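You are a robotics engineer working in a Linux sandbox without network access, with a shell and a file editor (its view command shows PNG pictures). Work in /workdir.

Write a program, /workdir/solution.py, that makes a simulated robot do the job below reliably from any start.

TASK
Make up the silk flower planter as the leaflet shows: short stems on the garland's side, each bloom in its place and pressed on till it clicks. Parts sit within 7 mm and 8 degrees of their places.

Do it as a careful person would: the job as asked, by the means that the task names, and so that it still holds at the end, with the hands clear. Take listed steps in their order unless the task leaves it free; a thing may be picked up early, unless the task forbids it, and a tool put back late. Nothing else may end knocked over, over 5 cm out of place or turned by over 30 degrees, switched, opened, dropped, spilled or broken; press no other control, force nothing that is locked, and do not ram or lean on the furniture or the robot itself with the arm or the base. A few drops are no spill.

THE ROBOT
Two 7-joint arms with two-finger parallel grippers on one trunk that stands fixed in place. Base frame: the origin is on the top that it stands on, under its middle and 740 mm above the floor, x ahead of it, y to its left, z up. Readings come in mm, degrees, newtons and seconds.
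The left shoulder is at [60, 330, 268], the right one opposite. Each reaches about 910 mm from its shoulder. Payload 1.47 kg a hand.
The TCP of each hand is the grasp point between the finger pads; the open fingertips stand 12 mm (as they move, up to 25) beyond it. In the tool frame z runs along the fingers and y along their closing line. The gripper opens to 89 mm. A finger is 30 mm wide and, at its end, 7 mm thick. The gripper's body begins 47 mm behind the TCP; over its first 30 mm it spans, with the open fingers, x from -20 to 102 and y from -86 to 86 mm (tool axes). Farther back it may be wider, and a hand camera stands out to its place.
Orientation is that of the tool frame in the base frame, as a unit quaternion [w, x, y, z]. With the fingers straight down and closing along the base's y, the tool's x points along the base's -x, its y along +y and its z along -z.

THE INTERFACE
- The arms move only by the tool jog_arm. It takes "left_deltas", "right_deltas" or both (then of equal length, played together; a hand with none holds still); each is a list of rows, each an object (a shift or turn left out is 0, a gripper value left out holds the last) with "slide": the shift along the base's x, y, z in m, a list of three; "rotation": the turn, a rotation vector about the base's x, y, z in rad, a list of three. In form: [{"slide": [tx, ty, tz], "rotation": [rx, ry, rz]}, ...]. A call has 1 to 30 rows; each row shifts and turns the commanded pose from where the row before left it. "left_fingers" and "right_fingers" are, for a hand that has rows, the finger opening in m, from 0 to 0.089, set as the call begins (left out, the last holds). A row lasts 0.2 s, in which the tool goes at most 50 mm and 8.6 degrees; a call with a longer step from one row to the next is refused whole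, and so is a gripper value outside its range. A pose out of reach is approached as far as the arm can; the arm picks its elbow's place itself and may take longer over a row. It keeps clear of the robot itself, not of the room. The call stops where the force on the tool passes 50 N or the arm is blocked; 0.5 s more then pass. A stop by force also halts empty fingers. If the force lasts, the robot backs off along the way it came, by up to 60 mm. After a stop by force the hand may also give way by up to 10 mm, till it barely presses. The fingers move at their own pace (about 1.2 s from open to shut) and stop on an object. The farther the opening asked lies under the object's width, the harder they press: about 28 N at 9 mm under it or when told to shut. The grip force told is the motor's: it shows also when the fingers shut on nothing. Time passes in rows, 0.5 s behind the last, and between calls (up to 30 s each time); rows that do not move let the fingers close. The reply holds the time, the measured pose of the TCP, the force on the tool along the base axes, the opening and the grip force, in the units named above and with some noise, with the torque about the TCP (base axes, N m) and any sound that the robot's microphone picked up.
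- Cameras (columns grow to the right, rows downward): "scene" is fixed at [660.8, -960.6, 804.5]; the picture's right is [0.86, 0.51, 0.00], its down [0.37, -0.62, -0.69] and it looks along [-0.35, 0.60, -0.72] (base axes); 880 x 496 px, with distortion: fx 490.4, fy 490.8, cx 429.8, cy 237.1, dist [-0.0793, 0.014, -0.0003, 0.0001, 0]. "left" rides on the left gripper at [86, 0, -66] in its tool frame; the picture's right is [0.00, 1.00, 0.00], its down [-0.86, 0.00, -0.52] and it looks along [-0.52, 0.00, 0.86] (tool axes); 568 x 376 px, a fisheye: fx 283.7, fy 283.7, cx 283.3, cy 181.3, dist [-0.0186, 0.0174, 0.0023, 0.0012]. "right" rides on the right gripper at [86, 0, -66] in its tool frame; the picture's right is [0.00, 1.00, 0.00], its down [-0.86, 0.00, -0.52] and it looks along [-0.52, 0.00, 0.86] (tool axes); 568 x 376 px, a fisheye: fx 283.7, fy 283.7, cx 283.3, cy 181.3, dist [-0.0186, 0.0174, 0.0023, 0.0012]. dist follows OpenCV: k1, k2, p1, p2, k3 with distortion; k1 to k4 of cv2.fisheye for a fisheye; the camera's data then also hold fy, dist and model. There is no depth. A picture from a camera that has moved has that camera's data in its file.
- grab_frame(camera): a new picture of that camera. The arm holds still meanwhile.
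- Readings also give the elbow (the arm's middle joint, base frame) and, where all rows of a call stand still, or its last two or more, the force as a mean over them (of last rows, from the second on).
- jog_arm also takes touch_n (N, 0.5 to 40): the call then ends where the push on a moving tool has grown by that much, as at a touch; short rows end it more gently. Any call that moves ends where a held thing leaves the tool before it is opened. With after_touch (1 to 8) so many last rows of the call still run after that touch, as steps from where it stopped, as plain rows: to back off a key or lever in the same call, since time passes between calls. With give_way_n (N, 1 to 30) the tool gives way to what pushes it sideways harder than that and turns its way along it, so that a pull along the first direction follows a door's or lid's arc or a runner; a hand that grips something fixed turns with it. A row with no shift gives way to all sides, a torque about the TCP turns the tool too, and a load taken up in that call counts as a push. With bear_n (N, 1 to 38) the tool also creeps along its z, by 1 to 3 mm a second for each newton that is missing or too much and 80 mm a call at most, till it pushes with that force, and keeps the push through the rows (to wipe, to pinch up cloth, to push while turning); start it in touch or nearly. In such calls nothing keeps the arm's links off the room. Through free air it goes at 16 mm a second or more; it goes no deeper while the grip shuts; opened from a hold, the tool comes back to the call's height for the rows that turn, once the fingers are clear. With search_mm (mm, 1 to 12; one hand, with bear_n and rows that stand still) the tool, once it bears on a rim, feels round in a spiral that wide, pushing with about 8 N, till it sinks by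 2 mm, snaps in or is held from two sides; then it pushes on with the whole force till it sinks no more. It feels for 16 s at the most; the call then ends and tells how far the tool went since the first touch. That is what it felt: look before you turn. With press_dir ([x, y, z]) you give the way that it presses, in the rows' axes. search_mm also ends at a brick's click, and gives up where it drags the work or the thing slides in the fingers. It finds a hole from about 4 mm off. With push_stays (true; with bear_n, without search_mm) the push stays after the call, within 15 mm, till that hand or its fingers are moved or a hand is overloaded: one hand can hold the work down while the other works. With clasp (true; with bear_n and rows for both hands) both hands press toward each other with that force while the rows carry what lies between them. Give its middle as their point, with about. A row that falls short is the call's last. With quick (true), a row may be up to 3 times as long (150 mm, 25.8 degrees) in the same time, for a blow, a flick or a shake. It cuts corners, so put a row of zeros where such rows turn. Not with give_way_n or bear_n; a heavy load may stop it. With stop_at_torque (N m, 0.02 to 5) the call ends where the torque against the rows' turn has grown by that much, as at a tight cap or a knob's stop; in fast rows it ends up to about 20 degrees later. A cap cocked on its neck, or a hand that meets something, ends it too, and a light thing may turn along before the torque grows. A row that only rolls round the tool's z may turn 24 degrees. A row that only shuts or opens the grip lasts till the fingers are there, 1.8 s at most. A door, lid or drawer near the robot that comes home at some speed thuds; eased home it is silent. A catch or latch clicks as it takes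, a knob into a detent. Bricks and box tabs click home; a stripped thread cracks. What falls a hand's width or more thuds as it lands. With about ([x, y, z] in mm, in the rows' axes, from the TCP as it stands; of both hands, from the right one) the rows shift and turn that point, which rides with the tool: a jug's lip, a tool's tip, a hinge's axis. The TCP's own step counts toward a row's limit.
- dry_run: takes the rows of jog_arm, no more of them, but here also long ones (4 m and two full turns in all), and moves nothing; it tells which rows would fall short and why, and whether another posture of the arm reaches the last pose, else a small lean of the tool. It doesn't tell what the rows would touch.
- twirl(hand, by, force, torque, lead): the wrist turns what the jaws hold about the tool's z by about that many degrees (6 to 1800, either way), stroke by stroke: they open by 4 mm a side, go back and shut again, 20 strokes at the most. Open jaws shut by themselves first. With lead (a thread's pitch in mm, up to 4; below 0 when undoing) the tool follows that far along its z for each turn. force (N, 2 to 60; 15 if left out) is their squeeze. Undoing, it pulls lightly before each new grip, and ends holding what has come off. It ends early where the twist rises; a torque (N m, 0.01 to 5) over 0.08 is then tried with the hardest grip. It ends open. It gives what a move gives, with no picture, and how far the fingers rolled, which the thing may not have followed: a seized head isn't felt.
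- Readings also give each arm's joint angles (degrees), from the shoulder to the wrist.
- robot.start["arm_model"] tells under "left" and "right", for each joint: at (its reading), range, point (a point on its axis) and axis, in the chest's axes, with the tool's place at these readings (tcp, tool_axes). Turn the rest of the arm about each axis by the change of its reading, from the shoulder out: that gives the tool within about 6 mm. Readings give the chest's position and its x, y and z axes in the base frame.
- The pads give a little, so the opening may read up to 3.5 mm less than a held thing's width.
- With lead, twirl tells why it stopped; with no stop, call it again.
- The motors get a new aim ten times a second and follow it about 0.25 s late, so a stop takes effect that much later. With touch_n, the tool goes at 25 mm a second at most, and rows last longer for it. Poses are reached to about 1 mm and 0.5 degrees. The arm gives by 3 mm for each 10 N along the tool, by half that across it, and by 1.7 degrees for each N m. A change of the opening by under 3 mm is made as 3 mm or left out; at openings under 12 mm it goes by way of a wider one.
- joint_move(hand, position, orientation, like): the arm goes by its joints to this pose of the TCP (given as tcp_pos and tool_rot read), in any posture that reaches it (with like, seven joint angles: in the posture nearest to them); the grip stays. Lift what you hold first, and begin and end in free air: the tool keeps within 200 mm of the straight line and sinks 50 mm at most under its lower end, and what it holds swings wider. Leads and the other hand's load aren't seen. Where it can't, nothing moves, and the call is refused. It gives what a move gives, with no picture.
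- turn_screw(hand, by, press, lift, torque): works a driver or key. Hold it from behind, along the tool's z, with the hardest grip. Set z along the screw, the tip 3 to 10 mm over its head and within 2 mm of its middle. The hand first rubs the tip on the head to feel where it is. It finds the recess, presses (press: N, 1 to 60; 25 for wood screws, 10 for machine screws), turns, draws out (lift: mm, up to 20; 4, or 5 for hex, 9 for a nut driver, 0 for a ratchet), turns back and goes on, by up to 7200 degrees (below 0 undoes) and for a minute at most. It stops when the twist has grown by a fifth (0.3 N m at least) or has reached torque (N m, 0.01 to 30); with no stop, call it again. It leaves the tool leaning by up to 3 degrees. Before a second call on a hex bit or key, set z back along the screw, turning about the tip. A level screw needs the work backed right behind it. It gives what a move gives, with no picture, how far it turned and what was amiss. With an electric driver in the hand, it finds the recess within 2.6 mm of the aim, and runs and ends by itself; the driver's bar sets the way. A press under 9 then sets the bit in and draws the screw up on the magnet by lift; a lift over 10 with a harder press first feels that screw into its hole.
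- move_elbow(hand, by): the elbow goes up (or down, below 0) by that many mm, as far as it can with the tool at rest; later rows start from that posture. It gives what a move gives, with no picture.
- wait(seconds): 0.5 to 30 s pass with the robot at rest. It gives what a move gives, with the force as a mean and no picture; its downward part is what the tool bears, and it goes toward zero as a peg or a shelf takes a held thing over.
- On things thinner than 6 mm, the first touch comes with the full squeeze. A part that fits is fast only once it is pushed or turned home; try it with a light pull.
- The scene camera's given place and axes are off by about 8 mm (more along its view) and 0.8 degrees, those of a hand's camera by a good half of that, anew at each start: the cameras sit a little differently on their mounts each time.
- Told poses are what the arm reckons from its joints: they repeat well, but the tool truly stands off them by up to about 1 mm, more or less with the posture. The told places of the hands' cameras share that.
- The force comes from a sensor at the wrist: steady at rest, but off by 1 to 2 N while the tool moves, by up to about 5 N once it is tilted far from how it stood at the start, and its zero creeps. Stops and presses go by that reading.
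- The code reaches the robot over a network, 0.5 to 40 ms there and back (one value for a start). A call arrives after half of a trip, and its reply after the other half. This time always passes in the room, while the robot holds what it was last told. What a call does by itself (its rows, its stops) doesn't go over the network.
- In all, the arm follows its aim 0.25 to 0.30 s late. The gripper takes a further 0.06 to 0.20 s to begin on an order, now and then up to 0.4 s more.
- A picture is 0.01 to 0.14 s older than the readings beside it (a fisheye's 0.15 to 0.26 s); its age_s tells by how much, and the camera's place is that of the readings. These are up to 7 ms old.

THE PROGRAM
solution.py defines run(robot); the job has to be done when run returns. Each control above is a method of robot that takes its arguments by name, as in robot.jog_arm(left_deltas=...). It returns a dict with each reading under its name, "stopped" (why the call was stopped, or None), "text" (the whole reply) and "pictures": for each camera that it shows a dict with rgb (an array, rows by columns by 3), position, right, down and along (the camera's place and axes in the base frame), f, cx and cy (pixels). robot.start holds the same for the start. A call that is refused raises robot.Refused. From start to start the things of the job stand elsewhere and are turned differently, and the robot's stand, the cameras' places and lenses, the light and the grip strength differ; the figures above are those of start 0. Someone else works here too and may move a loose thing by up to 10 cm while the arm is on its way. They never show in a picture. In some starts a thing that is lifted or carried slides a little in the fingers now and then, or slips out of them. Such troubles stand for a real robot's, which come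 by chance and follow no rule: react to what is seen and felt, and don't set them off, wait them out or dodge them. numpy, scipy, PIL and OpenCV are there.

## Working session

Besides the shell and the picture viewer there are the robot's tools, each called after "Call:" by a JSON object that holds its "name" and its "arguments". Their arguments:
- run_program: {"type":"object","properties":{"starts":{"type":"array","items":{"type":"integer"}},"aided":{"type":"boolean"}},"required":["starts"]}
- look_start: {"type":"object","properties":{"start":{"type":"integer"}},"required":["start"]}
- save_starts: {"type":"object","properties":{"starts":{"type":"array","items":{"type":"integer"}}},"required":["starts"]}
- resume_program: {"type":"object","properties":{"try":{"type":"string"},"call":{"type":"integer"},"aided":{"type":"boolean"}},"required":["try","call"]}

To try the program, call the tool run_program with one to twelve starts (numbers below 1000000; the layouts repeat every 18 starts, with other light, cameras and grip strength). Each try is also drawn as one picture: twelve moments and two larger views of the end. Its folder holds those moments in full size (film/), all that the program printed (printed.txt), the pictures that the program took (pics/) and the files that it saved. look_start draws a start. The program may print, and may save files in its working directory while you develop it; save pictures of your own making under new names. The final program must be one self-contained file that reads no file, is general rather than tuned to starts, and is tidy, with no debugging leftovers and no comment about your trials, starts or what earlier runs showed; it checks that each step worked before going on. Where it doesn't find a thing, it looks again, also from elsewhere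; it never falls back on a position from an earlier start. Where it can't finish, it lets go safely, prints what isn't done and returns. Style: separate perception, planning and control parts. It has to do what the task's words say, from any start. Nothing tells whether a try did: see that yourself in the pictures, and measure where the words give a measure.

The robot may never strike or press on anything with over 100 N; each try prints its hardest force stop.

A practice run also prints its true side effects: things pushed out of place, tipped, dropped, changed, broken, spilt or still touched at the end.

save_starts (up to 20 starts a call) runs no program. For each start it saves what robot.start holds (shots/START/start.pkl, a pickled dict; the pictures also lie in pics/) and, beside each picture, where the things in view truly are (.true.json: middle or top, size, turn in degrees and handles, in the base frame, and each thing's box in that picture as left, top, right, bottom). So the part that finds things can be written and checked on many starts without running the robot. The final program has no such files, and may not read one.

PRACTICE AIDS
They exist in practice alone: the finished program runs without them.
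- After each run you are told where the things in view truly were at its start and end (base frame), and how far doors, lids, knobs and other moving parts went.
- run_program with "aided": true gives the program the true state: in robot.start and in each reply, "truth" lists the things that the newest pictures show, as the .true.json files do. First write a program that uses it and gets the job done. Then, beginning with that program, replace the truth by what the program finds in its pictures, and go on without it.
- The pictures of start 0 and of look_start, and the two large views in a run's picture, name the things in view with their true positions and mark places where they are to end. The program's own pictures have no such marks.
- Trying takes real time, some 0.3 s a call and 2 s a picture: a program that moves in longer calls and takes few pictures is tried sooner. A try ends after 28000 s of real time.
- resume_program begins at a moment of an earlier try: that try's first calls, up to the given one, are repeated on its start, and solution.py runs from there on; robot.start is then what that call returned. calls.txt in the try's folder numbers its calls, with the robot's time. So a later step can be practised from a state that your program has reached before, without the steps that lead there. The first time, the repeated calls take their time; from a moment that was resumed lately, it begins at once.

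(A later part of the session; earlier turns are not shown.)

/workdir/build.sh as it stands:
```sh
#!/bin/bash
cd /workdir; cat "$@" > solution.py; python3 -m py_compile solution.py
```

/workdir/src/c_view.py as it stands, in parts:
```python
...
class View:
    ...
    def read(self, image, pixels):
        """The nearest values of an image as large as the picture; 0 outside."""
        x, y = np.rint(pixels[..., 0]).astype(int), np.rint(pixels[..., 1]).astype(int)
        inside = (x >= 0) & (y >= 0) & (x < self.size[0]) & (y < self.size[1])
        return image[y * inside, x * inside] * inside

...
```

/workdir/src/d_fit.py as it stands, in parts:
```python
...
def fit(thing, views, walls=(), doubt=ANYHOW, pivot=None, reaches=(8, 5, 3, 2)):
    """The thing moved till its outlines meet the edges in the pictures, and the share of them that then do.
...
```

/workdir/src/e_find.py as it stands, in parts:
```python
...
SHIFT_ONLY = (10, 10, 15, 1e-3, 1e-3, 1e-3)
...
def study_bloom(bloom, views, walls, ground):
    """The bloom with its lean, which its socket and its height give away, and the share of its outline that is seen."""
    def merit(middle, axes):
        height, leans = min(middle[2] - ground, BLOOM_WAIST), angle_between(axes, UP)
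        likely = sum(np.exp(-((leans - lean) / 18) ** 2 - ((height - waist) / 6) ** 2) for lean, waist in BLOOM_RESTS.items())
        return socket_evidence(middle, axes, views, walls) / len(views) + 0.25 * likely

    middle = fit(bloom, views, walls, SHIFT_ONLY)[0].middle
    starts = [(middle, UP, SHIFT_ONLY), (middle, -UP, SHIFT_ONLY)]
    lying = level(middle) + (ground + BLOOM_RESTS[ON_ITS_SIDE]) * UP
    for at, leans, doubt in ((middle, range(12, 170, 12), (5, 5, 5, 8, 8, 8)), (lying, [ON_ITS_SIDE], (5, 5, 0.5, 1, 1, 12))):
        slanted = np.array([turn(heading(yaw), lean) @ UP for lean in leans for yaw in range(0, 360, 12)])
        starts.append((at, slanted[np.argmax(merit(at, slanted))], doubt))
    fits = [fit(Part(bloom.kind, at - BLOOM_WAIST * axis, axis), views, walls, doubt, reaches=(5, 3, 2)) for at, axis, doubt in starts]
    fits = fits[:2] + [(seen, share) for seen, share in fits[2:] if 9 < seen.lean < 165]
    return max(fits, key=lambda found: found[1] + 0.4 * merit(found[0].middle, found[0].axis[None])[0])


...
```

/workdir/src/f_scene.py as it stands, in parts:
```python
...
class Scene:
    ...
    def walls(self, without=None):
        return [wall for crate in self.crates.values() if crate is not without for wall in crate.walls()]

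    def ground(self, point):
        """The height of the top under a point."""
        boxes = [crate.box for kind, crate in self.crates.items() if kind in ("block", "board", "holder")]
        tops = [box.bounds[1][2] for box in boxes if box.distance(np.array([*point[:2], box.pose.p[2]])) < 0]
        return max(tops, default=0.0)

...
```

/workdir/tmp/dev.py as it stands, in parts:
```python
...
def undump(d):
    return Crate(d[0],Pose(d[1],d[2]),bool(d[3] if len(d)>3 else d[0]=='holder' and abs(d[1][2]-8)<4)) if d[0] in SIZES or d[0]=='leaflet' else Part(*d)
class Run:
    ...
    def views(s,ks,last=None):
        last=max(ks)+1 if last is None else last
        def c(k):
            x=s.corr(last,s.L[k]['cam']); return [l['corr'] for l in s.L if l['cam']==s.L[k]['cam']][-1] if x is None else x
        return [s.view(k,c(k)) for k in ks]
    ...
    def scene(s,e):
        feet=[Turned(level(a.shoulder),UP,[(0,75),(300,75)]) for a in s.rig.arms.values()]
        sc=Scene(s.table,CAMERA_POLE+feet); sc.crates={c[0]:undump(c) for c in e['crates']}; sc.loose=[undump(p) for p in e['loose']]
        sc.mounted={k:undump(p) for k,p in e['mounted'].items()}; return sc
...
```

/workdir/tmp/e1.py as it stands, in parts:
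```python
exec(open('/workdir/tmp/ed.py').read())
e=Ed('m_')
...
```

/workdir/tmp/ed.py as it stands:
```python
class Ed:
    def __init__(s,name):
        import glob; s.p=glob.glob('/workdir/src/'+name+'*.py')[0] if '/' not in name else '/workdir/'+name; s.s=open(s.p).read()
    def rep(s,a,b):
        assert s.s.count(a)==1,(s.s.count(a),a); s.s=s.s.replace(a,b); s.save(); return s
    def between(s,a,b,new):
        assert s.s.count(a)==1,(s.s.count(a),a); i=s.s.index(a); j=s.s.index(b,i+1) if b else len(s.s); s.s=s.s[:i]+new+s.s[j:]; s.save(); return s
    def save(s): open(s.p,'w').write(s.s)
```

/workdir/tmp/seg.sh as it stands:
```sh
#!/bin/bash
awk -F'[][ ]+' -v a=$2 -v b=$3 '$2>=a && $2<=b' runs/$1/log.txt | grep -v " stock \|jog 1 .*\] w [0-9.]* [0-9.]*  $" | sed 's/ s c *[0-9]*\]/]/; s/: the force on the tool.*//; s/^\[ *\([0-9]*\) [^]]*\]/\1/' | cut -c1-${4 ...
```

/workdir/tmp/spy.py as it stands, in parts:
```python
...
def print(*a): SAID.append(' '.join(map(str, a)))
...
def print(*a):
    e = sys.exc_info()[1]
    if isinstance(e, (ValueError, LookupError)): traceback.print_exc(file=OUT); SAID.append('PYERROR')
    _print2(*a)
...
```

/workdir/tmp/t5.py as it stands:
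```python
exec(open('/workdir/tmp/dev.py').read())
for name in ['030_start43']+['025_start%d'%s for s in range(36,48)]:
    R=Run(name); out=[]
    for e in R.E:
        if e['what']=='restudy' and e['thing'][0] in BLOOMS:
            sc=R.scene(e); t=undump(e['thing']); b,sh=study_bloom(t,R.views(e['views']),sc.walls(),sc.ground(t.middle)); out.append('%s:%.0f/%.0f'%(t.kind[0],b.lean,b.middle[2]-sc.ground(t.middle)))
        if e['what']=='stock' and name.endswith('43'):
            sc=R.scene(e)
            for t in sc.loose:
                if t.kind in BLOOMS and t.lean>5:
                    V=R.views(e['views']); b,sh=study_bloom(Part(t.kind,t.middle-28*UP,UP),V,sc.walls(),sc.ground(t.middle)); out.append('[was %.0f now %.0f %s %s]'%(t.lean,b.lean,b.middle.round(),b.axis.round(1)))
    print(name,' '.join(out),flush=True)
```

Call:
{"name": "resume_program", "arguments": {"try": "025_start43", "call": 469, "aided": true}}

```text
start 43: the program ran to its end; ended at 1000 s after 209 calls; force stops 0; side effects: none; picture: runs/031_start43/film.png
truly, at the start (base frame, mm): garland planter middle [339.0, 269.0, 26.0], turned -135.0 degrees; stem holder middle [381.0, 45.0, 31.0], turned -132.0 degrees; short stem middle [393.0, 519.0, 12.0], turned -85.0 degrees; long stem middle [466.0, 232.0, 11.0], turned 43.0 degrees; short stem middle [676.0, 281.0, 12.0], turned -69.0 degrees; long stem middle [404.0, 197.0, 11.0], turned 51.0 degrees; short stem middle [293.0, 370.0, 12.0], turned -146.0 degrees; long stem middle [472.0, 569.0, 11.0], turned 59.0 degrees; silk bloom middle [80.0, 158.0, 20.0], turned 125.0 degrees; silk bloom middle [211.0, 128.0, 30.0], turned -156.0 degrees; silk bloom middle [45.0, 86.0, 20.0], turned -74.0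 degrees; silk bloom middle [164.0, 223.0, 20.0], turned -49.0 degrees; silk bloom middle [247.0, 287.0, 20.0], turned 76.0 degrees; silk bloom middle [148.0, -79.0, 20.0], turned -141.0 degrees; planter leaflet middle [634.0, 45.0, 133.0], turned -141.0 degrees; stem block middle [534.0, 435.0, 18.0], turned -135.0 degrees
truly, at the end (base frame, mm): garland planter middle [340.0, 268.0, 26.0], turned -135.0 degrees; stem holder middle [338.0, 268.0, 39.0], turned -135.0 degrees; short stem middle [343.0, 291.0, 87.0], turned -79.0 degrees; long stem middle [273.0, 185.0, 115.0], turned 146.0 degrees; short stem middle [402.0, 350.0, 87.0], turned -77.0 degrees; long stem middle [337.0, 248.0, 114.0], turned 84.0 degrees; short stem middle [285.0, 239.0, 87.0], turned 46.0 degrees; long stem middle [391.0, 302.0, 115.0], turned 178.0 degrees; silk bloom middle [401.0, 357.0, 160.0], turned -78.0 degrees; silk bloom middle [280.0, 183.0, 215.0], turned -118.0 degrees; silk bloom middle [45.0, 86.0, 20.0], turned -74.0 degrees; silk bloom middle [338.0, 244.0, 215.0], turned -140.0 degrees; silk bloom middle [247.0, 287.0, 20.0], turned 76.0 degrees; silk bloom middle [398.0, 303.0, 215.0], turned -58.0 degrees
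Not done: purple, yellow
```

```bash
cd /workdir && cat > tmp/lg.sh <<'EOF'
#!/bin/bash
# compact log: tmp/lg.sh RUN from to width
tmp/seg.sh $1 ${2:-0} ${3:-9999} ${4:-170} | awk '/REFUSED/{n++; next} {if(n) print "   ("n" refused)"; n=0; print}'
EOF
chmod +x tmp/lg.sh; tmp/lg.sh $(ls runs | tail -1)
```

```text
39 PLAN left white [ 67.5 228.9  20.7] -> [ 109.3 -142.2   20.5] mount False cost 93+16+8 open 62
47 restudy white moved [ 0.4 -0.9 -0.2] err mid [-0.5  0.3 -0.8] foot [ 22.6 -12.5  -0.2] tip [-23.7  13.   -1.3] lean 52.1/50
54 restudy white moved [ 0.2 -0.1  0.3] err mid [-0.2  0.1 -0.2] foot [ 23.5 -13.    1. ] tip [-23.9  13.1  -1.4] lean 54.4/50
62    jog 9 [ 72.9 218.3  28.6] F [-0.4  0.3  0.1] w 61.6 0.1  
65 picked left white [ 68.1 228.   20.9] -> [ 109.3 -142.2   20.5] mount False cost 93+14+8 open 62 w 42.1
70 load dfoot [ 0.1  3.5 -0.2] dang 4.2 | err mid [0.8 0.8 1.1] foot [18.  25.8  0.1] tip [-16.4 -24.1   2. ] lean 72.3/75
73 PLAN left white [ 109.3 -142.2   20.5] -> [334.4 245.9 220.8] mount True cost 17+8+8 open 62
80 restudy white moved [11.6 12.  -6.2] err mid [-6.7 -6.9 -5.2] foot [ 2.2 18.5  0.6] tip [-15.7 -32.2 -10.9] lean 69.3/50
89 restudy white moved [7.2 5.8 6.1] err mid [-1.5 -3.2 -0.9] foot [ 1.8 16.1 -0.3] tip [ -4.8 -22.5  -1.5] lean 52.3/50
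95    jog 9 [ 126.9 -126.4   33.9] F [-0.4  0.3  0.2] w 61.6 0.0  
98 picked left white [ 128.1 -124.4   20.4] -> [334.4 245.9 220.8] mount True cost 0+8+7 open 62 w 44.3
105 load dfoot [ 0.1 -1.8 -0.3] dang 3.8 | err mid [-0.8 -0.9  1.5] foot [-3.6 -5.3  1.4] tip [2.  3.5 1.6] lean 6.9/9
105 stem 3 err mid [-0.6 -3.9 -0.1] foot [-0.6 -4.  -0.1] tip [-0.6 -3.9 -0.1] lean 0.0/0
109 load dfoot [ 0.1 -0.2 -0.4] dang 0.3 | err mid [-1.7  0.1  0.8] foot [-2.4 -0.6  0.8] tip [-1.   0.9  0.8] lean 0.4/3
109 stem 3 err mid [-0.6 -4.  -0. ] foot [-0.5 -4.  -0. ] tip [-0.7 -4.  -0. ] lean 0.1/0
111    jog 9 [344.7 239.5 233.3] F [-0.3  0.1  0.6] w 44.3 28.0  
118    jog 1 [345.6 239.3 230.8] F [ 0.3  0.4 15.5] w 44.3 28.0  ['heard: snap']
121 PLAN left red [211.1 128.4  37.8] -> [276.1 181.8 220.7] mount True cost 0+7+3 open 62
129 restudy red moved [-0.2 -0.1 -1.1] err mid [-0.   0.3 -0.3] foot [-0.   0.3 -0.3] tip [-0.   0.3 -0.3] lean 0.0/0
134    jog 9 [215.3 119.7  45.1] F [-0.7  0.1  0.3] w 61.6 0.0  
137 picked left red [211.  128.3  36.7] -> [276.1 181.8 220.7] mount True cost 0+7+3 open 62 w 44.0
144 load dfoot [-0.8  0.5 -0.5] dang 1.2 | err mid [-0.9  0.4  0.9] foot [-2.8 -5.2  0.9] tip [1.1 6.  0.9] lean 8.9/9
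144 stem 5 err mid [ 3.8 -2.3 -0.2] foot [-0.  -1.4 -0.2] tip [ 7.5 -3.3 -0.2] lean 1.6/1
148 load dfoot [-0.2 -0.  -0.1] dang 0.6 | err mid [-1.5  0.6  0.1] foot [-1.5  0.1  0.1] tip [-1.5  1.1  0.1] lean 0.8/1
148 stem 5 err mid [ 3.8 -2.4  0.1] foot [ 0.1 -1.6  0.1] tip [ 7.5 -3.3  0.1] lean 1.5/1
150    jog 9 [288.9 179.2 231.7] F [-0.4  0.2  0.4] w 44.0 26.6  
159    jog 1 [289.1 178.8 228.4] F [-0.3 -0.6 18.3] w 44.0 27.8  ['heard: snap']
162 PLAN left yellow [ 78.6 159.2  26.7] -> [401.2 352.7 165.5] mount True cost 0+6+12 open 62
170 restudy yellow moved [ 0.7 -0.6 -0.3] err mid [-0.7  0.6 -0.6] foot [-0.7  0.6 -0.6] tip [-0.7  0.6 -0.6] lean 0.0/0
175    jog 9 [ 86.1 150.2  35. ] F [-0.4  0.2  0.6] w 62.4 0.0  
178 picked left yellow [ 79.3 158.6  26.4] -> [401.2 352.7 165.5] mount True cost 0+3+12 open 62 w 44.0
188 load dfoot [-0.2 -0.4 -0.5] dang 1.3 | err mid [ 1.  -1.7  0.3] foot [ 5.  -5.2  0.2] tip [-2.9  1.8  0.3] lean 7.9/9
188 stem 0 err mid [-1.9  4.4  0.2] foot [-2.1  4.6  0.2] tip [-1.7  4.1  0.2] lean 0.3/0
192 load dfoot [0.  0.4 0.1] dang 0.9 | err mid [ 0.7 -2.  -0.2] foot [ 0.9 -2.2 -0.2] tip [ 0.4 -1.8 -0.2] lean 0.6/1
192 stem 0 err mid [-2.   4.5  0.3] foot [-2.3  5.1  0.3] tip [-1.6  4.   0.3] lean 0.6/0
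194    jog 9 [398.  366.  177.2] F [ 0.1  0.  -0.3] w 44.0 25.5  
204    jog 1 [399.  366.5 174.1] F [-0.4  1.1 18.5] w 44.0 26.3  ['heard: snap']
209 end; pictures 37
```

```bash
cd /workdir && cat > tmp/e2.py <<'EOF'
exec(open('/workdir/tmp/ed.py').read())
Ed('e_').rep("middle = fit(bloom, views, walls, SHIFT_ONLY)[0].middle","middle = fit(bloom, views, walls, SHIFT_ONLY, reaches=(16, 12, 8, 5, 3))[0].middle")
EOF
python3 tmp/e2.py; cat > tmp/t6.py <<'EOF'
exec(open('/workdir/tmp/dev.py').read())
R=Run('031_start43')
for e in R.E:
    if e['what']=='restudy':
        sc=R.scene(e); t=undump(e['thing']); b,sh=study_bloom(t,R.views(e['views']),sc.walls(),sc.ground(t.middle)); print(t.kind,t.middle,b.middle,b.lean,sh)
EOF
python3 tmp/t6.py; python3 tmp/t5.py | cut -c1-150; ./build.sh src/*.py tmp/spy.py; rm -rf src_bak6; cp -r src src_bak6
```

```text
white [ 67.51 228.93  20.74] [ 67.8  228.17  19.92] 57.79803427149668 0.6515151515151515
white [ 67.94 228.02  20.53] [ 68.12 227.93  20.75] 54.74521368981422 0.7865853658536586
white [ 109.31 -142.24   20.5 ] [ 121.76 -127.82   19.28] 57.461467996582066 0.4426229508196721
white [ 120.88 -130.21   14.31] [ 128.46 -124.18   20.45] 52.31039892815878 0.6541666666666667
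red [211.14 128.39  37.83] [211.16 128.28  36.64] 0.0 0.7692307692307693
yellow [ 78.6 159.2  26.7] [ 79.25 158.82  26.35] 0.0 0.6526315789473685
030_start43 [was 80 now 53 [ 68. 229.  21.] [-0.8 -0.   0.6]] r:0/27 [was 55 now 53 [ 68. 228.  21.] [-0.8 -0.   0.6]] w:52/20 w:58/19
025_start36 
025_start37 r:0/26 w:0/27 r:0/26 y:0/26 p:0/26 y:0/26
025_start38 r:0/25 w:0/26 r:0/26 y:0/26 p:0/25 y:0/25 y:0/28 y:62/21 y:62/22
025_start39 r:0/27 w:52/21 r:0/26 y:0/27 p:0/26 y:0/26
025_start40 
025_start41 r:49/20 r:51/20 w:0/26 r:0/26 y:0/24 p:0/26 y:0/26
025_start42 r:0/28 r:0/27 w:0/27 r:52/21 r:52/21 y:0/27 p:0/27 y:0/26
025_start43 r:0/27 w:0/26 [was 50 now 53 [ 68. 228.  21.] [-0.8 -0.   0.6]] [was 57 now 56 [ 68. 228.  21.] [-0.8 -0.   0.6]] [was 60 now 53 [ 68. 228
025_start44 r:0/27 w:56/21 w:55/20 r:0/26 y:0/27 p:0/27 y:0/26
025_start45 r:0/26 w:0/27 r:0/27 y:0/27 p:0/26 y:0/26
025_start46 r:0/28 w:0/28 r:0/27 r:180/13 r:52/21 r:52/21 y:0/27 p:0/28 y:0/26 y:0/26
025_start47 r:0/27 w:0/27 r:0/26 y:0/26 p:0/27 y:0/27
```

Call:
{"name": "run_program", "arguments": {"starts": [48,49,50,51,52,53,54,55,56,57,58,59]}}

```text
start 48: the program ran to its end; ended at 1191 s after 788 calls; force stops 0; side effects: none; picture: runs/032_start48/film.png
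truly, at the start (base frame, mm): garland planter middle [343.0, 252.0, 26.0], turned -138.0 degrees; stem holder middle [425.0, 188.0, 31.0], turned -136.0 degrees; short stem middle [419.0, 555.0, 12.0], turned 134.0 degrees; long stem middle [597.0, 453.0, 94.0], turned -135.0 degrees; short stem middle [681.0, 527.0, 12.0], turned -15.0 degrees; long stem middle [617.0, 337.0, 8.0], turned -40.0 degrees; short stem middle [344.0, 410.0, 12.0], turned -171.0 degrees; long stem middle [649.0, 329.0, 13.0], turned 50.0 degrees; silk bloom middle [342.0, 18.0, 20.0], turned 142.0 degrees; silk bloom middle [209.0, 245.0, 20.0], turned -130.0 degrees; silk bloom middle [292.0, 61.0, 20.0], turned 131.0 degrees; silk bloom middle [249.0, -40.0, 20.0], turned 56.0 degrees; silk bloom middle [78.0, 124.0, 20.0], turned -2.0 degrees; silk bloom middle [121.0, 201.0, 20.0], turned 90.0 degrees; planter leaflet middle [673.0, 108.0, 133.0], turned -146.0 degrees; stem block middle [534.0, 435.0, 18.0], turned -135.0 degrees
truly, at the end (base frame, mm): garland planter middle [344.0, 252.0, 26.0], turned -139.0 degrees; stem holder middle [343.0, 251.0, 39.0], turned -139.0 degrees; short stem middle [411.0, 327.0, 87.0], turned -106.0 degrees; long stem middle [402.0, 275.0, 115.0], turned -86.0 degrees; short stem middle [348.0, 273.0, 87.0], turned -87.0 degrees; long stem middle [275.0, 174.0, 115.0], turned 74.0 degrees; short stem middle [281.0, 220.0, 87.0], turned -155.0 degrees; long stem middle [334.0, 227.0, 115.0], turned 142.0 degrees; silk bloom middle [412.0, 332.0, 160.0], turned -89.0 degrees; silk bloom middle [401.0, 280.0, 215.0], turned -78.0 degrees; silk bloom middle [347.0, 280.0, 160.0], turned -59.0 degrees; silk bloom middle [338.0, 225.0, 215.0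], turned 107.0 degrees; silk bloom middle [285.0, 223.0, 160.0], turned 158.0 degrees; silk bloom middle [274.0, 170.0, 215.0], turned 127.0 degrees
Trouble: the short stem is no longer where it was seen. | Trouble: the fingers closed to 33 mm on the red bloom. | The planter is made up.

start 49: the program ran to its end; ended at 1066 s after 700 calls; force stops 0; side effects: none; picture: runs/032_start49/film.png
truly, at the start (base frame, mm): garland planter middle [368.0, -297.0, 26.0], turned -45.0 degrees; stem holder middle [434.0, -226.0, 31.0], turned -43.0 degrees; short stem middle [255.0, 36.0, 9.0], turned -36.0 degrees; long stem middle [144.0, -135.0, 39.0], turned -135.0 degrees; short stem middle [245.0, -299.0, 12.0], turned -28.0 degrees; long stem middle [336.0, 0.0, 8.0], turned 56.0 degrees; short stem middle [84.0, -201.0, 12.0], turned 130.0 degrees; long stem middle [159.0, -268.0, 8.0], turned -167.0 degrees; silk bloom middle [496.0, -508.0, 20.0], turned 4.0 degrees; silk bloom middle [670.0, -426.0, 20.0], turned 147.0 degrees; silk bloom middle [501.0, -406.0, 30.0], turned 135.0 degrees; silk bloom middle [343.0, -416.0, 20.0], turned -40.0 degrees; silk bloom middle [558.0, -602.0, 20.0], turned 152.0 degrees; silk bloom middle [581.0, -315.0, 20.0], turned 36.0 degrees; bloom board middle [569.0, -470.0, 12.0], turned -45.0 degrees; planter leaflet middle [688.0, -118.0, 133.0], turned -37.0 degrees
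truly, at the end (base frame, mm): garland planter middle [368.0, -297.0, 26.0], turned -45.0 degrees; stem holder middle [369.0, -297.0, 39.0], turned -45.0 degrees; short stem middle [338.0, -291.0, 87.0], turned 146.0 degrees; long stem middle [394.0, -296.0, 115.0], turned 104.0 degrees; short stem middle [402.0, -349.0, 87.0], turned 79.0 degrees; long stem middle [331.0, -240.0, 115.0], turned 150.0 degrees; short stem middle [283.0, -239.0, 87.0], turned -77.0 degrees; long stem middle [452.0, -363.0, 115.0], turned -122.0 degrees; silk bloom middle [399.0, -353.0, 160.0], turned -11.0 degrees; silk bloom middle [334.0, -242.0, 215.0], turned 73.0 degrees; silk bloom middle [342.0, -294.0, 160.0], turned 47.0 degrees; silk bloom middle [395.0, -300.0, 215.0], turned 15.0 degrees; silk bloom middle [282.0, -234.0, 160.0], turned 27.0 degrees; silk bloom middle [455.0, -359.0, 215.0], turned 39.0 degrees
Trouble: the red bloom is no longer where it was seen. | The planter is made up.

start 50: the program ran to its end; ended at 997 s after 649 calls; force stops 0; side effects: none; picture: runs/032_start50/film.png
truly, at the start (base frame, mm): garland planter middle [389.0, -307.0, 26.0], turned 134.0 degrees; stem holder middle [384.0, -104.0, 31.0], turned -59.0 degrees; short stem middle [119.0, -159.0, 9.0], turned 66.0 degrees; short stem middle [197.0, -390.0, 9.0], turned 155.0 degrees; long stem middle [204.0, 36.0, 11.0], turned 134.0 degrees; short stem middle [250.0, -441.0, 9.0], turned -131.0 degrees; long stem middle [525.0, -227.0, 11.0], turned -167.0 degrees; silk bloom middle [605.0, -636.0, 20.0], turned -89.0 degrees; silk bloom middle [554.0, -313.0, 20.0], turned 154.0 degrees; silk bloom middle [677.0, -414.0, 20.0], turned 78.0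 degrees; silk bloom middle [697.0, -499.0, 20.0], turned -46.0 degrees; silk bloom middle [414.0, -465.0, 20.0], turned 61.0 degrees; silk bloom middle [513.0, -468.0, 30.0], turned 105.0 degrees; planter leaflet middle [544.0, 36.0, 133.0], turned -45.0 degrees; bloom board middle [569.0, -470.0, 12.0], turned -45.0 degrees; stem block middle [202.0, -103.0, 18.0], turned -45.0 degrees
truly, at the end (base frame, mm): garland planter middle [391.0, -305.0, 26.0], turned 135.0 degrees; stem holder middle [391.0, -306.0, 39.0], turned -45.0 degrees; short stem middle [414.0, -306.0, 87.0], turned 139.0 degrees; long stem middle [303.0, -238.0, 115.0], turned 145.0 degrees; short stem middle [362.0, -253.0, 87.0], turned -49.0 degrees; long stem middle [421.0, -366.0, 115.0], turned -125.0 degrees; short stem middle [473.0, -366.0, 87.0], turned 124.0 degrees; long stem middle [364.0, -305.0, 115.0], turned -133.0 degrees; silk bloom middle [476.0, -369.0, 160.0], turned -163.0 degrees; silk bloom middle [424.0, -362.0, 215.0], turned 140.0 degrees; silk bloom middle [417.0, -307.0, 160.0], turned 17.0 degrees; silk bloom middle [369.0, -301.0, 215.0], turned 126.0 degrees; silk bloom middle [358.0, -250.0, 160.0], turned 174.0 degrees; silk bloom middle [308.0, -238.0, 215.0], turned 167.0 degrees
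The planter is made up.

start 51: the program ran to its end; ended at 1046 s after 703 calls; force stops 0; side effects: none; picture: runs/032_start51/film.png
truly, at the start (base frame, mm): garland planter middle [331.0, 255.0, 26.0], turned -133.0 degrees; stem holder middle [417.0, 191.0, 31.0], turned -135.0 degrees; short stem middle [539.0, 306.0, 12.0], turned 80.0 degrees; long stem middle [601.0, 279.0, 11.0], turned -147.0 degrees; short stem middle [678.0, 452.0, 9.0], turned 135.0 degrees; long stem middle [646.0, 372.0, 8.0], turned 142.0 degrees; short stem middle [472.0, 556.0, 12.0], turned 31.0 degrees; long stem middle [305.0, 464.0, 11.0], turned -165.0 degrees; silk bloom middle [273.0, 69.0, 20.0], turned -15.0 degrees; silk bloom middle [260.0, -24.0, 20.0], turned 177.0 degrees; silk bloom middle [100.0, -70.0, 20.0], turned -70.0 degrees; silk bloom middle [33.0, 88.0, 20.0], turned -61.0 degrees; silk bloom middle [400.0, 69.0, 20.0], turned 68.0 degrees; silk bloom middle [174.0, 246.0, 20.0], turned -120.0 degrees; planter leaflet middle [580.0, 36.0, 133.0], turned -137.0 degrees; bloom board middle [166.0, 67.0, 12.0], turned -135.0 degrees
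truly, at the end (base frame, mm): garland planter middle [329.0, 257.0, 26.0], turned -133.0 degrees; stem holder middle [328.0, 256.0, 39.0], turned -133.0 degrees; short stem middle [334.0, 279.0, 87.0], turned -47.0 degrees; long stem middle [378.0, 292.0, 115.0], turned 177.0 degrees; short stem middle [271.0, 218.0, 87.0], turned -114.0 degrees; long stem middle [321.0, 227.0, 115.0], turned -144.0 degrees; short stem middle [385.0, 340.0, 87.0], turned -129.0 degrees; long stem middle [270.0, 172.0, 115.0], turned 59.0 degrees; silk bloom middle [388.0, 344.0, 160.0], turned 113.0 degrees; silk bloom middle [382.0, 291.0, 215.0], turned -17.0 degrees; silk bloom middle [331.0, 282.0, 160.0], turned 110.0 degrees; silk bloom middle [325.0, 230.0, 215.0], turned -115.0 degrees; silk bloom middle [273.0, 222.0, 160.0], turned 126.0 degrees; silk bloom middle [268.0, 169.0, 215.0], turned -29.0 degrees
Trouble: the fingers came to a stop 23 mm short of the red bloom. | The planter is made up.

start 52: the program ran to its end; ended at 1111 s after 745 calls; force stops 0; side effects: none; picture: runs/032_start52/film.png
truly, at the start (base frame, mm): garland planter middle [339.0, 269.0, 26.0], turned -135.0 degrees; stem holder middle [397.0, 185.0, 31.0], turned -134.0 degrees; short stem middle [278.0, 334.0, 12.0], turned 59.0 degrees; long stem middle [438.0, 553.0, 14.0], turned -122.0 degrees; short stem middle [373.0, 547.0, 9.0], turned 12.0 degrees; long stem middle [553.0, 409.0, 94.0], turned -135.0 degrees; short stem middle [529.0, 172.0, 12.0], turned 60.0 degrees; long stem middle [635.0, 329.0, 11.0], turned -170.0 degrees; silk bloom middle [216.0, 126.0, 30.0], turned -132.0 degrees; silk bloom middle [167.0, 226.0, 20.0], turned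 -55.0 degrees; silk bloom middle [297.0, 38.0, 20.0], turned 66.0 degrees; silk bloom middle [114.0, 148.0, 20.0], turned 129.0 degrees; silk bloom middle [187.0, -61.0, 20.0], turned 58.0 degrees; silk bloom middle [79.0, 81.0, 20.0], turned -78.0 degrees; planter leaflet middle [618.0, 27.0, 133.0], turned -140.0 degrees; bloom board middle [166.0, 67.0, 12.0], turned -135.0 degrees
truly, at the end (base frame, mm): garland planter middle [340.0, 269.0, 26.0], turned -135.0 degrees; stem holder middle [339.0, 268.0, 39.0], turned -135.0 degrees; short stem middle [401.0, 349.0, 87.0], turned -102.0 degrees; long stem middle [331.0, 242.0, 115.0], turned -168.0 degrees; short stem middle [339.0, 292.0, 87.0], turned -145.0 degrees; long stem middle [275.0, 177.0, 114.0], turned -109.0 degrees; short stem middle [285.0, 231.0, 87.0], turned -67.0 degrees; long stem middle [390.0, 301.0, 115.0], turned -170.0 degrees; silk bloom middle [402.0, 353.0, 160.0], turned 9.0 degrees; silk bloom middle [278.0, 179.0, 215.0], turned 20.0 degrees; silk bloom middle [342.0, 294.0, 160.0], turned -175.0 degrees; silk bloom middle [335.0, 243.0, 215.0], turned 144.0 degrees; silk bloom middle [283.0, 235.0, 160.0], turned 74.0 degrees; silk bloom middle [394.0, 301.0, 215.0], turned -99.0 degrees
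Trouble: the left arm was stopped: stopped in row 3 (left hand): the held thing left the tool; the commanded pose is now the measured one. | Trouble: the left arm was stopped: stopped in row 2 (left hand): the held thing left the tool; the commanded pose is now the measured one. | The planter is made up.

start 53: the program ran to its end; ended at 986 s after 665 calls; force stops 0; side effects: none; picture: runs/032_start53/film.png
truly, at the start (base frame, mm): garland planter middle [336.0, 252.0, 26.0], turned -132.0 degrees; stem holder middle [417.0, 191.0, 31.0], turned -135.0 degrees; short stem middle [335.0, 515.0, 12.0], turned 144.0 degrees; long stem middle [585.0, 322.0, 11.0], turned 174.0 degrees; short stem middle [628.0, 417.0, 12.0], turned 58.0 degrees; long stem middle [411.0, 575.0, 11.0], turned 44.0 degrees; short stem middle [215.0, 295.0, 12.0], turned 27.0 degrees; long stem middle [483.0, 147.0, 11.0], turned -103.0 degrees; silk bloom middle [129.0, 176.0, 20.0], turned -34.0 degrees; silk bloom middle [125.0, 77.0, 30.0], turned -132.0 degrees; silk bloom middle [235.0, 20.0, 17.0], turned 10.0 degrees; silk bloom middle [311.0, 1.0, 20.0], turned -72.0 degrees; silk bloom middle [385.0, 52.0, 20.0], turned 116.0 degrees; silk bloom middle [184.0, -65.0, 20.0], turned 123.0 degrees; planter leaflet middle [572.0, 36.0, 133.0], turned -135.0 degrees; stem block middle [534.0, 435.0, 18.0], turned -135.0 degrees
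truly, at the end (base frame, mm): garland planter middle [335.0, 253.0, 26.0], turned -133.0 degrees; stem holder middle [335.0, 253.0, 39.0], turned -133.0 degrees; short stem middle [285.0, 219.0, 87.0], turned 4.0 degrees; long stem middle [385.0, 289.0, 115.0], turned 178.0 degrees; short stem middle [338.0, 275.0, 87.0], turned -80.0 degrees; long stem middle [271.0, 169.0, 115.0], turned 132.0 degrees; short stem middle [394.0, 337.0, 87.0], turned -100.0 degrees; long stem middle [330.0, 231.0, 115.0], turned 148.0 degrees; silk bloom middle [280.0, 219.0, 160.0], turned 154.0 degrees; silk bloom middle [274.0, 166.0, 215.0], turned -171.0 degrees; silk bloom middle [338.0, 280.0, 160.0], turned 14.0 degrees; silk bloom middle [335.0, 230.0, 215.0], turned 15.0 degrees; silk bloom middle [395.0, 344.0, 160.0], turned 4.0 degrees; silk bloom middle [389.0, 288.0, 215.0], turned -162.0 degrees
The planter is made up.

start 54: the program ran to its end; ended at 1285 s after 862 calls; force stops 0; side effects: none; picture: runs/032_start54/film.png
truly, at the start (base frame, mm): garland planter middle [323.0, -425.0, 26.0], turned -132.0 degrees; stem holder middle [441.0, -217.0, 31.0], turned 149.0 degrees; short stem middle [164.0, -197.0, 12.0], turned -41.0 degrees; long stem middle [217.0, 60.0, 11.0], turned -24.0 degrees; short stem middle [182.0, -128.0, 66.0], turned -45.0 degrees; long stem middle [61.0, -202.0, 11.0], turned -40.0 degrees; short stem middle [269.0, -274.0, 12.0], turned -155.0 degrees; long stem middle [311.0, -34.0, 11.0], turned -87.0 degrees; silk bloom middle [551.0, -592.0, 20.0], turned -121.0 degrees; silk bloom middle [494.0, -547.0, 20.0], turned 102.0 degrees; silk bloom middle [702.0, -412.0, 20.0], turned -176.0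 degrees; silk bloom middle [631.0, -378.0, 20.0], turned -142.0 degrees; silk bloom middle [531.0, -377.0, 30.0], turned -38.0 degrees; silk bloom middle [663.0, -575.0, 20.0], turned -35.0 degrees; planter leaflet middle [550.0, -11.0, 133.0], turned -45.0 degrees; bloom board middle [569.0, -470.0, 12.0], turned -45.0 degrees
truly, at the end (base frame, mm): garland planter middle [323.0, -424.0, 26.0], turned -132.0 degrees; stem holder middle [322.0, -424.0, 39.0], turned 48.0 degrees; short stem middle [325.0, -402.0, 87.0], turned -78.0 degrees; long stem middle [373.0, -388.0, 115.0], turned -179.0 degrees; short stem middle [379.0, -341.0, 87.0], turned -103.0 degrees; long stem middle [258.0, -512.0, 115.0], turned 178.0 degrees; short stem middle [271.0, -462.0, 87.0], turned -31.0 degrees; long stem middle [315.0, -449.0, 115.0], turned 151.0 degrees; silk bloom middle [268.0, -459.0, 160.0], turned -34.0 degrees; silk bloom middle [380.0, -387.0, 215.0], turned 149.0 degrees; silk bloom middle [324.0, -398.0, 160.0], turned 179.0 degrees; silk bloom middle [319.0, -451.0, 215.0], turned -60.0 degrees; silk bloom middle [380.0, -336.0, 160.0], turned -59.0 degrees; silk bloom middle [263.0, -512.0, 215.0], turned 50.0 degrees
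Trouble: the holder sticks 14 mm above its place. | Trouble: the holder is not made out from close by. | Trouble: the holder's holes are not where they were seen. | The planter is made up.

start 55: the program ran to its end; ended at 918 s after 620 calls; force stops 0; side effects: none; picture: runs/032_start55/film.png
truly, at the start (base frame, mm): garland planter middle [322.0, -246.0, 26.0], turned -46.0 degrees; stem holder middle [411.0, -211.0, 31.0], turned -45.0 degrees; short stem middle [396.0, -51.0, 12.0], turned 151.0 degrees; long stem middle [311.0, -36.0, 11.0], turned 70.0 degrees; short stem middle [147.0, -93.0, 66.0], turned -45.0 degrees; long stem middle [138.0, -214.0, 11.0], turned -75.0 degrees; short stem middle [231.0, 16.0, 12.0], turned 129.0 degrees; long stem middle [296.0, 173.0, 14.0], turned -173.0 degrees; silk bloom middle [332.0, -389.0, 20.0], turned -20.0 degrees; silk bloom middle [621.0, -345.0, 20.0], turned -51.0 degrees; silk bloom middle [627.0, -542.0, 20.0], turned 14.0 degrees; silk bloom middle [497.0, -399.0, 30.0], turned -70.0 degrees; silk bloom middle [290.0, -327.0, 20.0], turned -129.0 degrees; silk bloom middle [441.0, -503.0, 20.0], turned -175.0 degrees; planter leaflet middle [549.0, 12.0, 133.0], turned -47.0 degrees; bloom board middle [545.0, -449.0, 12.0], turned -44.0 degrees
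truly, at the end (base frame, mm): garland planter middle [323.0, -246.0, 26.0], turned -46.0 degrees; stem holder middle [322.0, -245.0, 39.0], turned -46.0 degrees; short stem middle [298.0, -237.0, 87.0], turned 79.0 degrees; long stem middle [402.0, -309.0, 115.0], turned 177.0 degrees; short stem middle [241.0, -183.0, 87.0], turned -31.0 degrees; long stem middle [288.0, -193.0, 115.0], turned -121.0 degrees; short stem middle [355.0, -297.0, 87.0], turned 76.0 degrees; long stem middle [349.0, -244.0, 115.0], turned 101.0 degrees; silk bloom middle [235.0, -180.0, 160.0], turned -162.0 degrees; silk bloom middle [406.0, -309.0, 215.0], turned -79.0 degrees; silk bloom middle [297.0, -241.0, 160.0], turned -8.0 degrees; silk bloom middle [352.0, -248.0, 215.0], turned -114.0 degrees; silk bloom middle [352.0, -302.0, 160.0], turned -177.0 degrees; silk bloom middle [290.0, -189.0, 215.0], turned -160.0 degrees
The planter is made up.

start 56: the program ran to its end; ended at 1072 s after 711 calls; force stops 0; side effects: none; picture: runs/032_start56/film.png
truly, at the start (base frame, mm): garland planter middle [325.0, -326.0, 26.0], turned -128.0 degrees; stem holder middle [426.0, -141.0, 31.0], turned 141.0 degrees; short stem middle [297.0, 9.0, 12.0], turned 7.0 degrees; long stem middle [183.0, -39.0, 94.0], turned -45.0 degrees; short stem middle [105.0, -199.0, 12.0], turned 105.0 degrees; long stem middle [287.0, -103.0, 8.0], turned -150.0 degrees; short stem middle [119.0, 38.0, 12.0], turned 101.0 degrees; long stem middle [199.0, -258.0, 11.0], turned 44.0 degrees; silk bloom middle [757.0, -438.0, 20.0], turned 102.0 degrees; silk bloom middle [492.0, -349.0, 20.0], turned 169.0 degrees; silk bloom middle [549.0, -590.0, 20.0],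 turned 58.0 degrees; silk bloom middle [631.0, -369.0, 20.0], turned 58.0 degrees; silk bloom middle [375.0, -433.0, 20.0], turned 174.0 degrees; silk bloom middle [601.0, -470.0, 30.0], turned -27.0 degrees; planter leaflet middle [612.0, -86.0, 133.0], turned -48.0 degrees; stem block middle [202.0, -103.0, 18.0], turned -45.0 degrees
truly, at the end (base frame, mm): garland planter middle [326.0, -326.0, 26.0], turned -128.0 degrees; stem holder middle [325.0, -326.0, 39.0], turned 52.0 degrees; short stem middle [375.0, -238.0, 87.0], turned -101.0 degrees; long stem middle [320.0, -356.0, 115.0], turned -145.0 degrees; short stem middle [327.0, -304.0, 87.0], turned -75.0 degrees; long stem middle [269.0, -421.0, 115.0], turned -144.0 degrees; short stem middle [273.0, -370.0, 87.0], turned -102.0 degrees; long stem middle [371.0, -287.0, 115.0], turned 179.0 degrees; silk bloom middle [376.0, -233.0, 160.0], turned -43.0 degrees; silk bloom middle [273.0, -419.0, 215.0], turned 132.0 degrees; silk bloom middle [325.0, -300.0, 160.0], turned 140.0 degrees; silk bloom middle [324.0, -353.0, 215.0], turned -48.0 degrees; silk bloom middle [275.0, -364.0, 160.0], turned -59.0 degrees; silk bloom middle [376.0, -287.0, 215.0], turned -133.0 degrees
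Trouble: the yellow bloom can't be brought to its place as it is held. | The planter is made up.

start 57: the program ran to its end; ended at 1042 s after 699 calls; force stops 0; side effects: none; picture: runs/032_start57/film.png
truly, at the start (base frame, mm): garland planter middle [352.0, 277.0, 26.0], turned -136.0 degrees; stem holder middle [417.0, 191.0, 31.0], turned -135.0 degrees; short stem middle [723.0, 430.0, 12.0], turned -51.0 degrees; long stem middle [734.0, 297.0, 8.0], turned -93.0 degrees; short stem middle [577.0, 343.0, 12.0], turned -163.0 degrees; long stem middle [381.0, 486.0, 11.0], turned -19.0 degrees; short stem middle [447.0, 540.0, 12.0], turned 22.0 degrees; long stem middle [259.0, 384.0, 11.0], turned 8.0 degrees; silk bloom middle [169.0, 182.0, 20.0], turned -69.0 degrees; silk bloom middle [272.0, -26.0, 20.0], turned 175.0 degrees; silk bloom middle [301.0, 65.0, 20.0], turned -59.0 degrees; silk bloom middle [42.0, 109.0, 20.0], turned -81.0 degrees; silk bloom middle [462.0, 115.0, 20.0], turned 135.0 degrees; silk bloom middle [183.0, -90.0, 20.0], turned 159.0 degrees; planter leaflet middle [598.0, 35.0, 133.0], turned -137.0 degrees; stem block middle [534.0, 435.0, 18.0], turned -135.0 degrees
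truly, at the end (base frame, mm): garland planter middle [353.0, 277.0, 26.0], turned -136.0 degrees; stem holder middle [352.0, 277.0, 39.0], turned -136.0 degrees; short stem middle [293.0, 242.0, 87.0], turned -118.0 degrees; long stem middle [288.0, 198.0, 115.0], turned 82.0 degrees; short stem middle [357.0, 298.0, 87.0], turned -80.0 degrees; long stem middle [344.0, 252.0, 115.0], turned -175.0 degrees; short stem middle [417.0, 356.0, 87.0], turned -96.0 degrees; long stem middle [406.0, 309.0, 115.0], turned 165.0 degrees; silk bloom middle [417.0, 361.0, 160.0], turned 65.0 degrees; silk bloom middle [412.0, 306.0, 215.0], turned -117.0 degrees; silk bloom middle [356.0, 303.0, 160.0], turned 69.0 degrees; silk bloom middle [349.0, 255.0, 215.0], turned -96.0 degrees; silk bloom middle [296.0, 245.0, 160.0], turned -158.0 degrees; silk bloom middle [287.0, 194.0, 215.0], turned 167.0 degrees
Trouble: the left arm was stopped: stopped in row 2 (left hand): the held thing left the tool; the commanded pose is now the measured one. | The planter is made up.

start 58: the program ran to its end; ended at 1169 s after 772 calls; force stops 0; side effects: none; picture: runs/032_start58/film.png
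truly, at the start (base frame, mm): garland planter middle [351.0, 265.0, 26.0], turned -133.0 degrees; stem holder middle [422.0, 156.0, 31.0], turned 32.0 degrees; short stem middle [205.0, 343.0, 12.0], turned 63.0 degrees; long stem middle [710.0, 435.0, 11.0], turned -148.0 degrees; short stem middle [606.0, 312.0, 12.0], turned -37.0 degrees; long stem middle [339.0, 489.0, 11.0], turned 54.0 degrees; short stem middle [487.0, 526.0, 12.0], turned 54.0 degrees; long stem middle [784.0, 345.0, 8.0], turned 50.0 degrees; silk bloom middle [169.0, 12.0, 30.0], turned 16.0 degrees; silk bloom middle [175.0, 181.0, 20.0], turned 167.0 degrees; silk bloom middle [238.0, -37.0, 20.0], turned -88.0 degrees; silk bloom middle [90.0, -46.0, 20.0], turned -105.0 degrees; silk bloom middle [297.0, 24.0, 20.0], turned 6.0 degrees; silk bloom middle [102.0, 141.0, 20.0], turned 69.0 degrees; planter leaflet middle [543.0, 13.0, 133.0], turned -134.0 degrees; stem block middle [534.0, 435.0, 18.0], turned -135.0 degrees
truly, at the end (base frame, mm): garland planter middle [347.0, 267.0, 26.0], turned -133.0 degrees; stem holder middle [346.0, 267.0, 39.0], turned 47.0 degrees; short stem middle [293.0, 227.0, 87.0], turned -76.0 degrees; long stem middle [340.0, 243.0, 115.0], turned 148.0 degrees; short stem middle [406.0, 350.0, 87.0], turned -83.0 degrees; long stem middle [395.0, 303.0, 115.0], turned 170.0 degrees; short stem middle [350.0, 288.0, 87.0], turned -76.0 degrees; long stem middle [284.0, 177.0, 115.0], turned -160.0 degrees; silk bloom middle [406.0, 354.0, 160.0], turned -133.0 degrees; silk bloom middle [400.0, 303.0, 215.0], turned -130.0 degrees; silk bloom middle [349.0, 293.0, 160.0], turned 107.0 degrees; silk bloom middle [344.0, 240.0, 215.0], turned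 -53.0 degrees; silk bloom middle [292.0, 231.0, 160.0], turned 83.0 degrees; silk bloom middle [291.0, 177.0, 215.0], turned 84.0 degrees
Trouble: the white bloom does not click. | The planter is made up.

start 59: the program ran to its end; ended at 978 s after 655 calls; force stops 0; side effects: none; picture: runs/032_start59/film.png
truly, at the start (base frame, mm): garland planter middle [339.0, 269.0, 26.0], turned -135.0 degrees; stem holder middle [496.0, 221.0, 31.0], turned -142.0 degrees; short stem middle [365.0, 587.0, 12.0], turned -12.0 degrees; long stem middle [630.0, 420.0, 11.0], turned 49.0 degrees; short stem middle [620.0, 348.0, 12.0], turned 14.0 degrees; long stem middle [262.0, 378.0, 11.0], turned -135.0 degrees; short stem middle [411.0, 448.0, 12.0], turned -71.0 degrees; long stem middle [510.0, 365.0, 94.0], turned -135.0 degrees; silk bloom middle [194.0, -70.0, 20.0], turned 178.0 degrees; silk bloom middle [242.0, 68.0, 20.0], turned -70.0 degrees; silk bloom middle [378.0, 104.0, 20.0], turned -48.0 degrees; silk bloom middle [183.0, 359.0, 20.0], turned -97.0 degrees; silk bloom middle [81.0, -43.0, 20.0], turned -62.0 degrees; silk bloom middle [82.0, 137.0, 17.0], turned -149.0 degrees; stem block middle [534.0, 435.0, 18.0], turned -135.0 degrees; planter leaflet middle [638.0, 58.0, 133.0], turned -125.0 degrees
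truly, at the end (base frame, mm): garland planter middle [340.0, 268.0, 26.0], turned -135.0 degrees; stem holder middle [338.0, 268.0, 39.0], turned -135.0 degrees; short stem middle [399.0, 351.0, 87.0], turned -133.0 degrees; long stem middle [331.0, 244.0, 115.0], turned 141.0 degrees; short stem middle [343.0, 290.0, 87.0], turned -83.0 degrees; long stem middle [271.0, 182.0, 115.0], turned 174.0 degrees; short stem middle [283.0, 230.0, 87.0], turned -80.0 degrees; long stem middle [391.0, 302.0, 115.0], turned 174.0 degrees; silk bloom middle [281.0, 236.0, 160.0], turned -104.0 degrees; silk bloom middle [399.0, 302.0, 215.0], turned -24.0 degrees; silk bloom middle [343.0, 297.0, 160.0], turned 88.0 degrees; silk bloom middle [335.0, 241.0, 215.0], turned -126.0 degrees; silk bloom middle [403.0, 356.0, 160.0], turned 68.0 degrees; silk bloom middle [275.0, 182.0, 215.0], turned 130.0 degrees
The planter is made up.
```

```bash
cd /workdir; ls runs/032_start48 runs/032_start48/film; cat runs/032_start48/printed.txt | head; for s in 48 49 50 51 52 53 54 55 56 57 58 59; do echo "== $s $(grep -c REFUSED runs/032_start$s/log.txt) refused"; grep "TROUBLE\|Error\|NOT: LOOSE\|compare" runs/032_start$s/log.txt | cut -c1-170; done
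```

```text
runs/032_start48:
calls.txt
data.pkl
film
film.png
log.txt
pics
printed.txt
solution.py

runs/032_start48/film:
00_0s.png
01_32s.png
02_93s.png
03_136s.png
04_220s.png
05_304s.png
06_471s.png
07_621s.png
08_743s.png
09_869s.png
10_1071s.png
11_1191s.png
Trouble: the short stem is no longer where it was seen. | Trouble: the fingers closed to 33 mm on the red bloom. | The planter is made up.
== 48 0 refused
[347  556s c 65] TROUBLE the short stem is no longer where it was seen ['advance', 'pick', 'study', 'confirm']
[443  700s c 86] TROUBLE the fingers closed to 33 mm on the red bloom ['advance', 'pick', 'grip']
== 49 0 refused
[389  640s c 78] TROUBLE the red bloom is no longer where it was seen ['run', 'advance', 'pick', 'confirm']
== 50 1 refused
== 51 0 refused
[371  581s c 74] TROUBLE the fingers came to a stop 23 mm short of the red bloom ['advance', 'pick', 'grip']
== 52 0 refused
[ 75  116s c 21] TROUBLE the left arm was stopped: stopped in row 3 (left hand): the held thing left the tool; the commanded pose is now the measured one ['pick', 'withdr
[223  356s c 51] TROUBLE the left arm was stopped: stopped in row 2 (left hand): the held thing left the tool; the commanded pose is now the measured one ['pick', 'withdr
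== 53 0 refused
== 54 1 refused
[ 92  142s c 18] TROUBLE the holder sticks 14 mm above its place ['run', 'run', 'advance', 'seat_holder', 'sink']
[147  217s c 29] compare left [4.36, 1.31, -5.84, 0.17, 0.05, -0.03] True
[187  294s c 49] TROUBLE the holder is not made out from close by ['pick', 'study', 'restudy']
[492  768s c100] TROUBLE the holder's holes are not where they were seen ['run', 'advance', 'plant_stem', 'restudy_holder']
== 55 0 refused
== 56 0 refused
[614  925s c 93] TROUBLE the yellow bloom can't be brought to its place as it is held ['run', 'run', 'advance', 'press_bloom', 'bring']
== 57 0 refused
[173  275s c 28] TROUBLE the left arm was stopped: stopped in row 2 (left hand): the held thing left the tool; the commanded pose is now the measured one ['pick', 'withdr
== 58 1 refused
[ 74  106s c 17] compare right [0.55, 2.96, 12.87, -0.11, -0.41, -0.15] True
[492  778s c 94] TROUBLE the white bloom does not click ['run', 'run', 'advance', 'press_bloom', 'press']
== 59 1 refused
```

```bash
cd /workdir && sed -n 1,40p src/b_kit.py | cut -c1-170
```

```text
# The kit. Boxes are length, width and height; their frame stands under their middle, x along them.
SIZES = {"planter": (270.0, 76.0, 52.0), "holder": (250.0, 56.0, 62.0), "block": (170.0, 104.0, 36.0),
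         "board": (190.0, 125.0, 10.0)}
PLANTER_WALL = 8.0
PLANTER_FLOOR = 8.0
HOLES = np.array([(x, -16.0 * (-1) ** i, SIZES["holder"][2]) for i, x in enumerate(np.linspace(-105, 105, 6))])
HOLE_DEPTH = 45.0
LEAFLET = np.array([420.0, 297.0])
LEAFLET_LEAN = 27.0
STEM_LENGTH = {"long": 179.0, "short": 124.0}
STEM_FOOT = 48.0
PIN = 9.0
BLOOMS = ("red", "white", "yellow", "purple")
BLOOM_HEIGHT = 40.0
BLOOM_WIDTH = 44.0
BLOOM_WAIST = 27.0
UPRIGHT, ON_ITS_SIDE, UPSIDE_DOWN = 0, 52, 180
BLOOM_RESTS = {UPRIGHT: BLOOM_WAIST, ON_ITS_SIDE: 20.5, UPSIDE_DOWN: 13.0}  # the waist's height, by lean
SOCKET = [(0, 5.5), (9, 5.5)]
PETALS = [(9.5, 7), (12, 13), (18, 19), (25, 21.5), (33, 21), (39, 14)]

# What the leaflet shows, step by step: the part for each hole. The holder's -y is the garland's side.
STEPS = [{None: "holder"}, {1: "long", 3: "long", 5: "long"}, {0: "short", 2: "short", 4: "short"},
         {1: "red", 3: "white", 5: "red"}, {0: "yellow", 2: "purple", 4: "yellow"}]

# Colour classes, one bit each. A pixel with none shows nothing that can be told.
TABLE, WHITE, WOOD, OLIVE, GREEN, RED, YELLOW, PURPLE = (1 << bit for bit in range(8))
PALE, BACKGROUND = WHITE | WOOD, TABLE | WHITE | WOOD
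COLOURS = {"planter": PALE, "holder": OLIVE | GREEN, "block": PALE, "board": PALE, "leaflet": 255 ^ TABLE,
           "long": GREEN, "short": GREEN, "red": RED, "white": WHITE, "yellow": YELLOW, "purple": PURPLE}


class Box:
    def __init__(self, pose, low, high):
        low, high = np.array(low, float), np.array(high, float)
        self.pose, self.half = pose * Pose((low + high) / 2), (high - low) / 2
        reach = np.abs(self.pose.R) @ self.half
        self.bounds = self.pose.p - reach, self.pose.p + reach

    @classmethod
```

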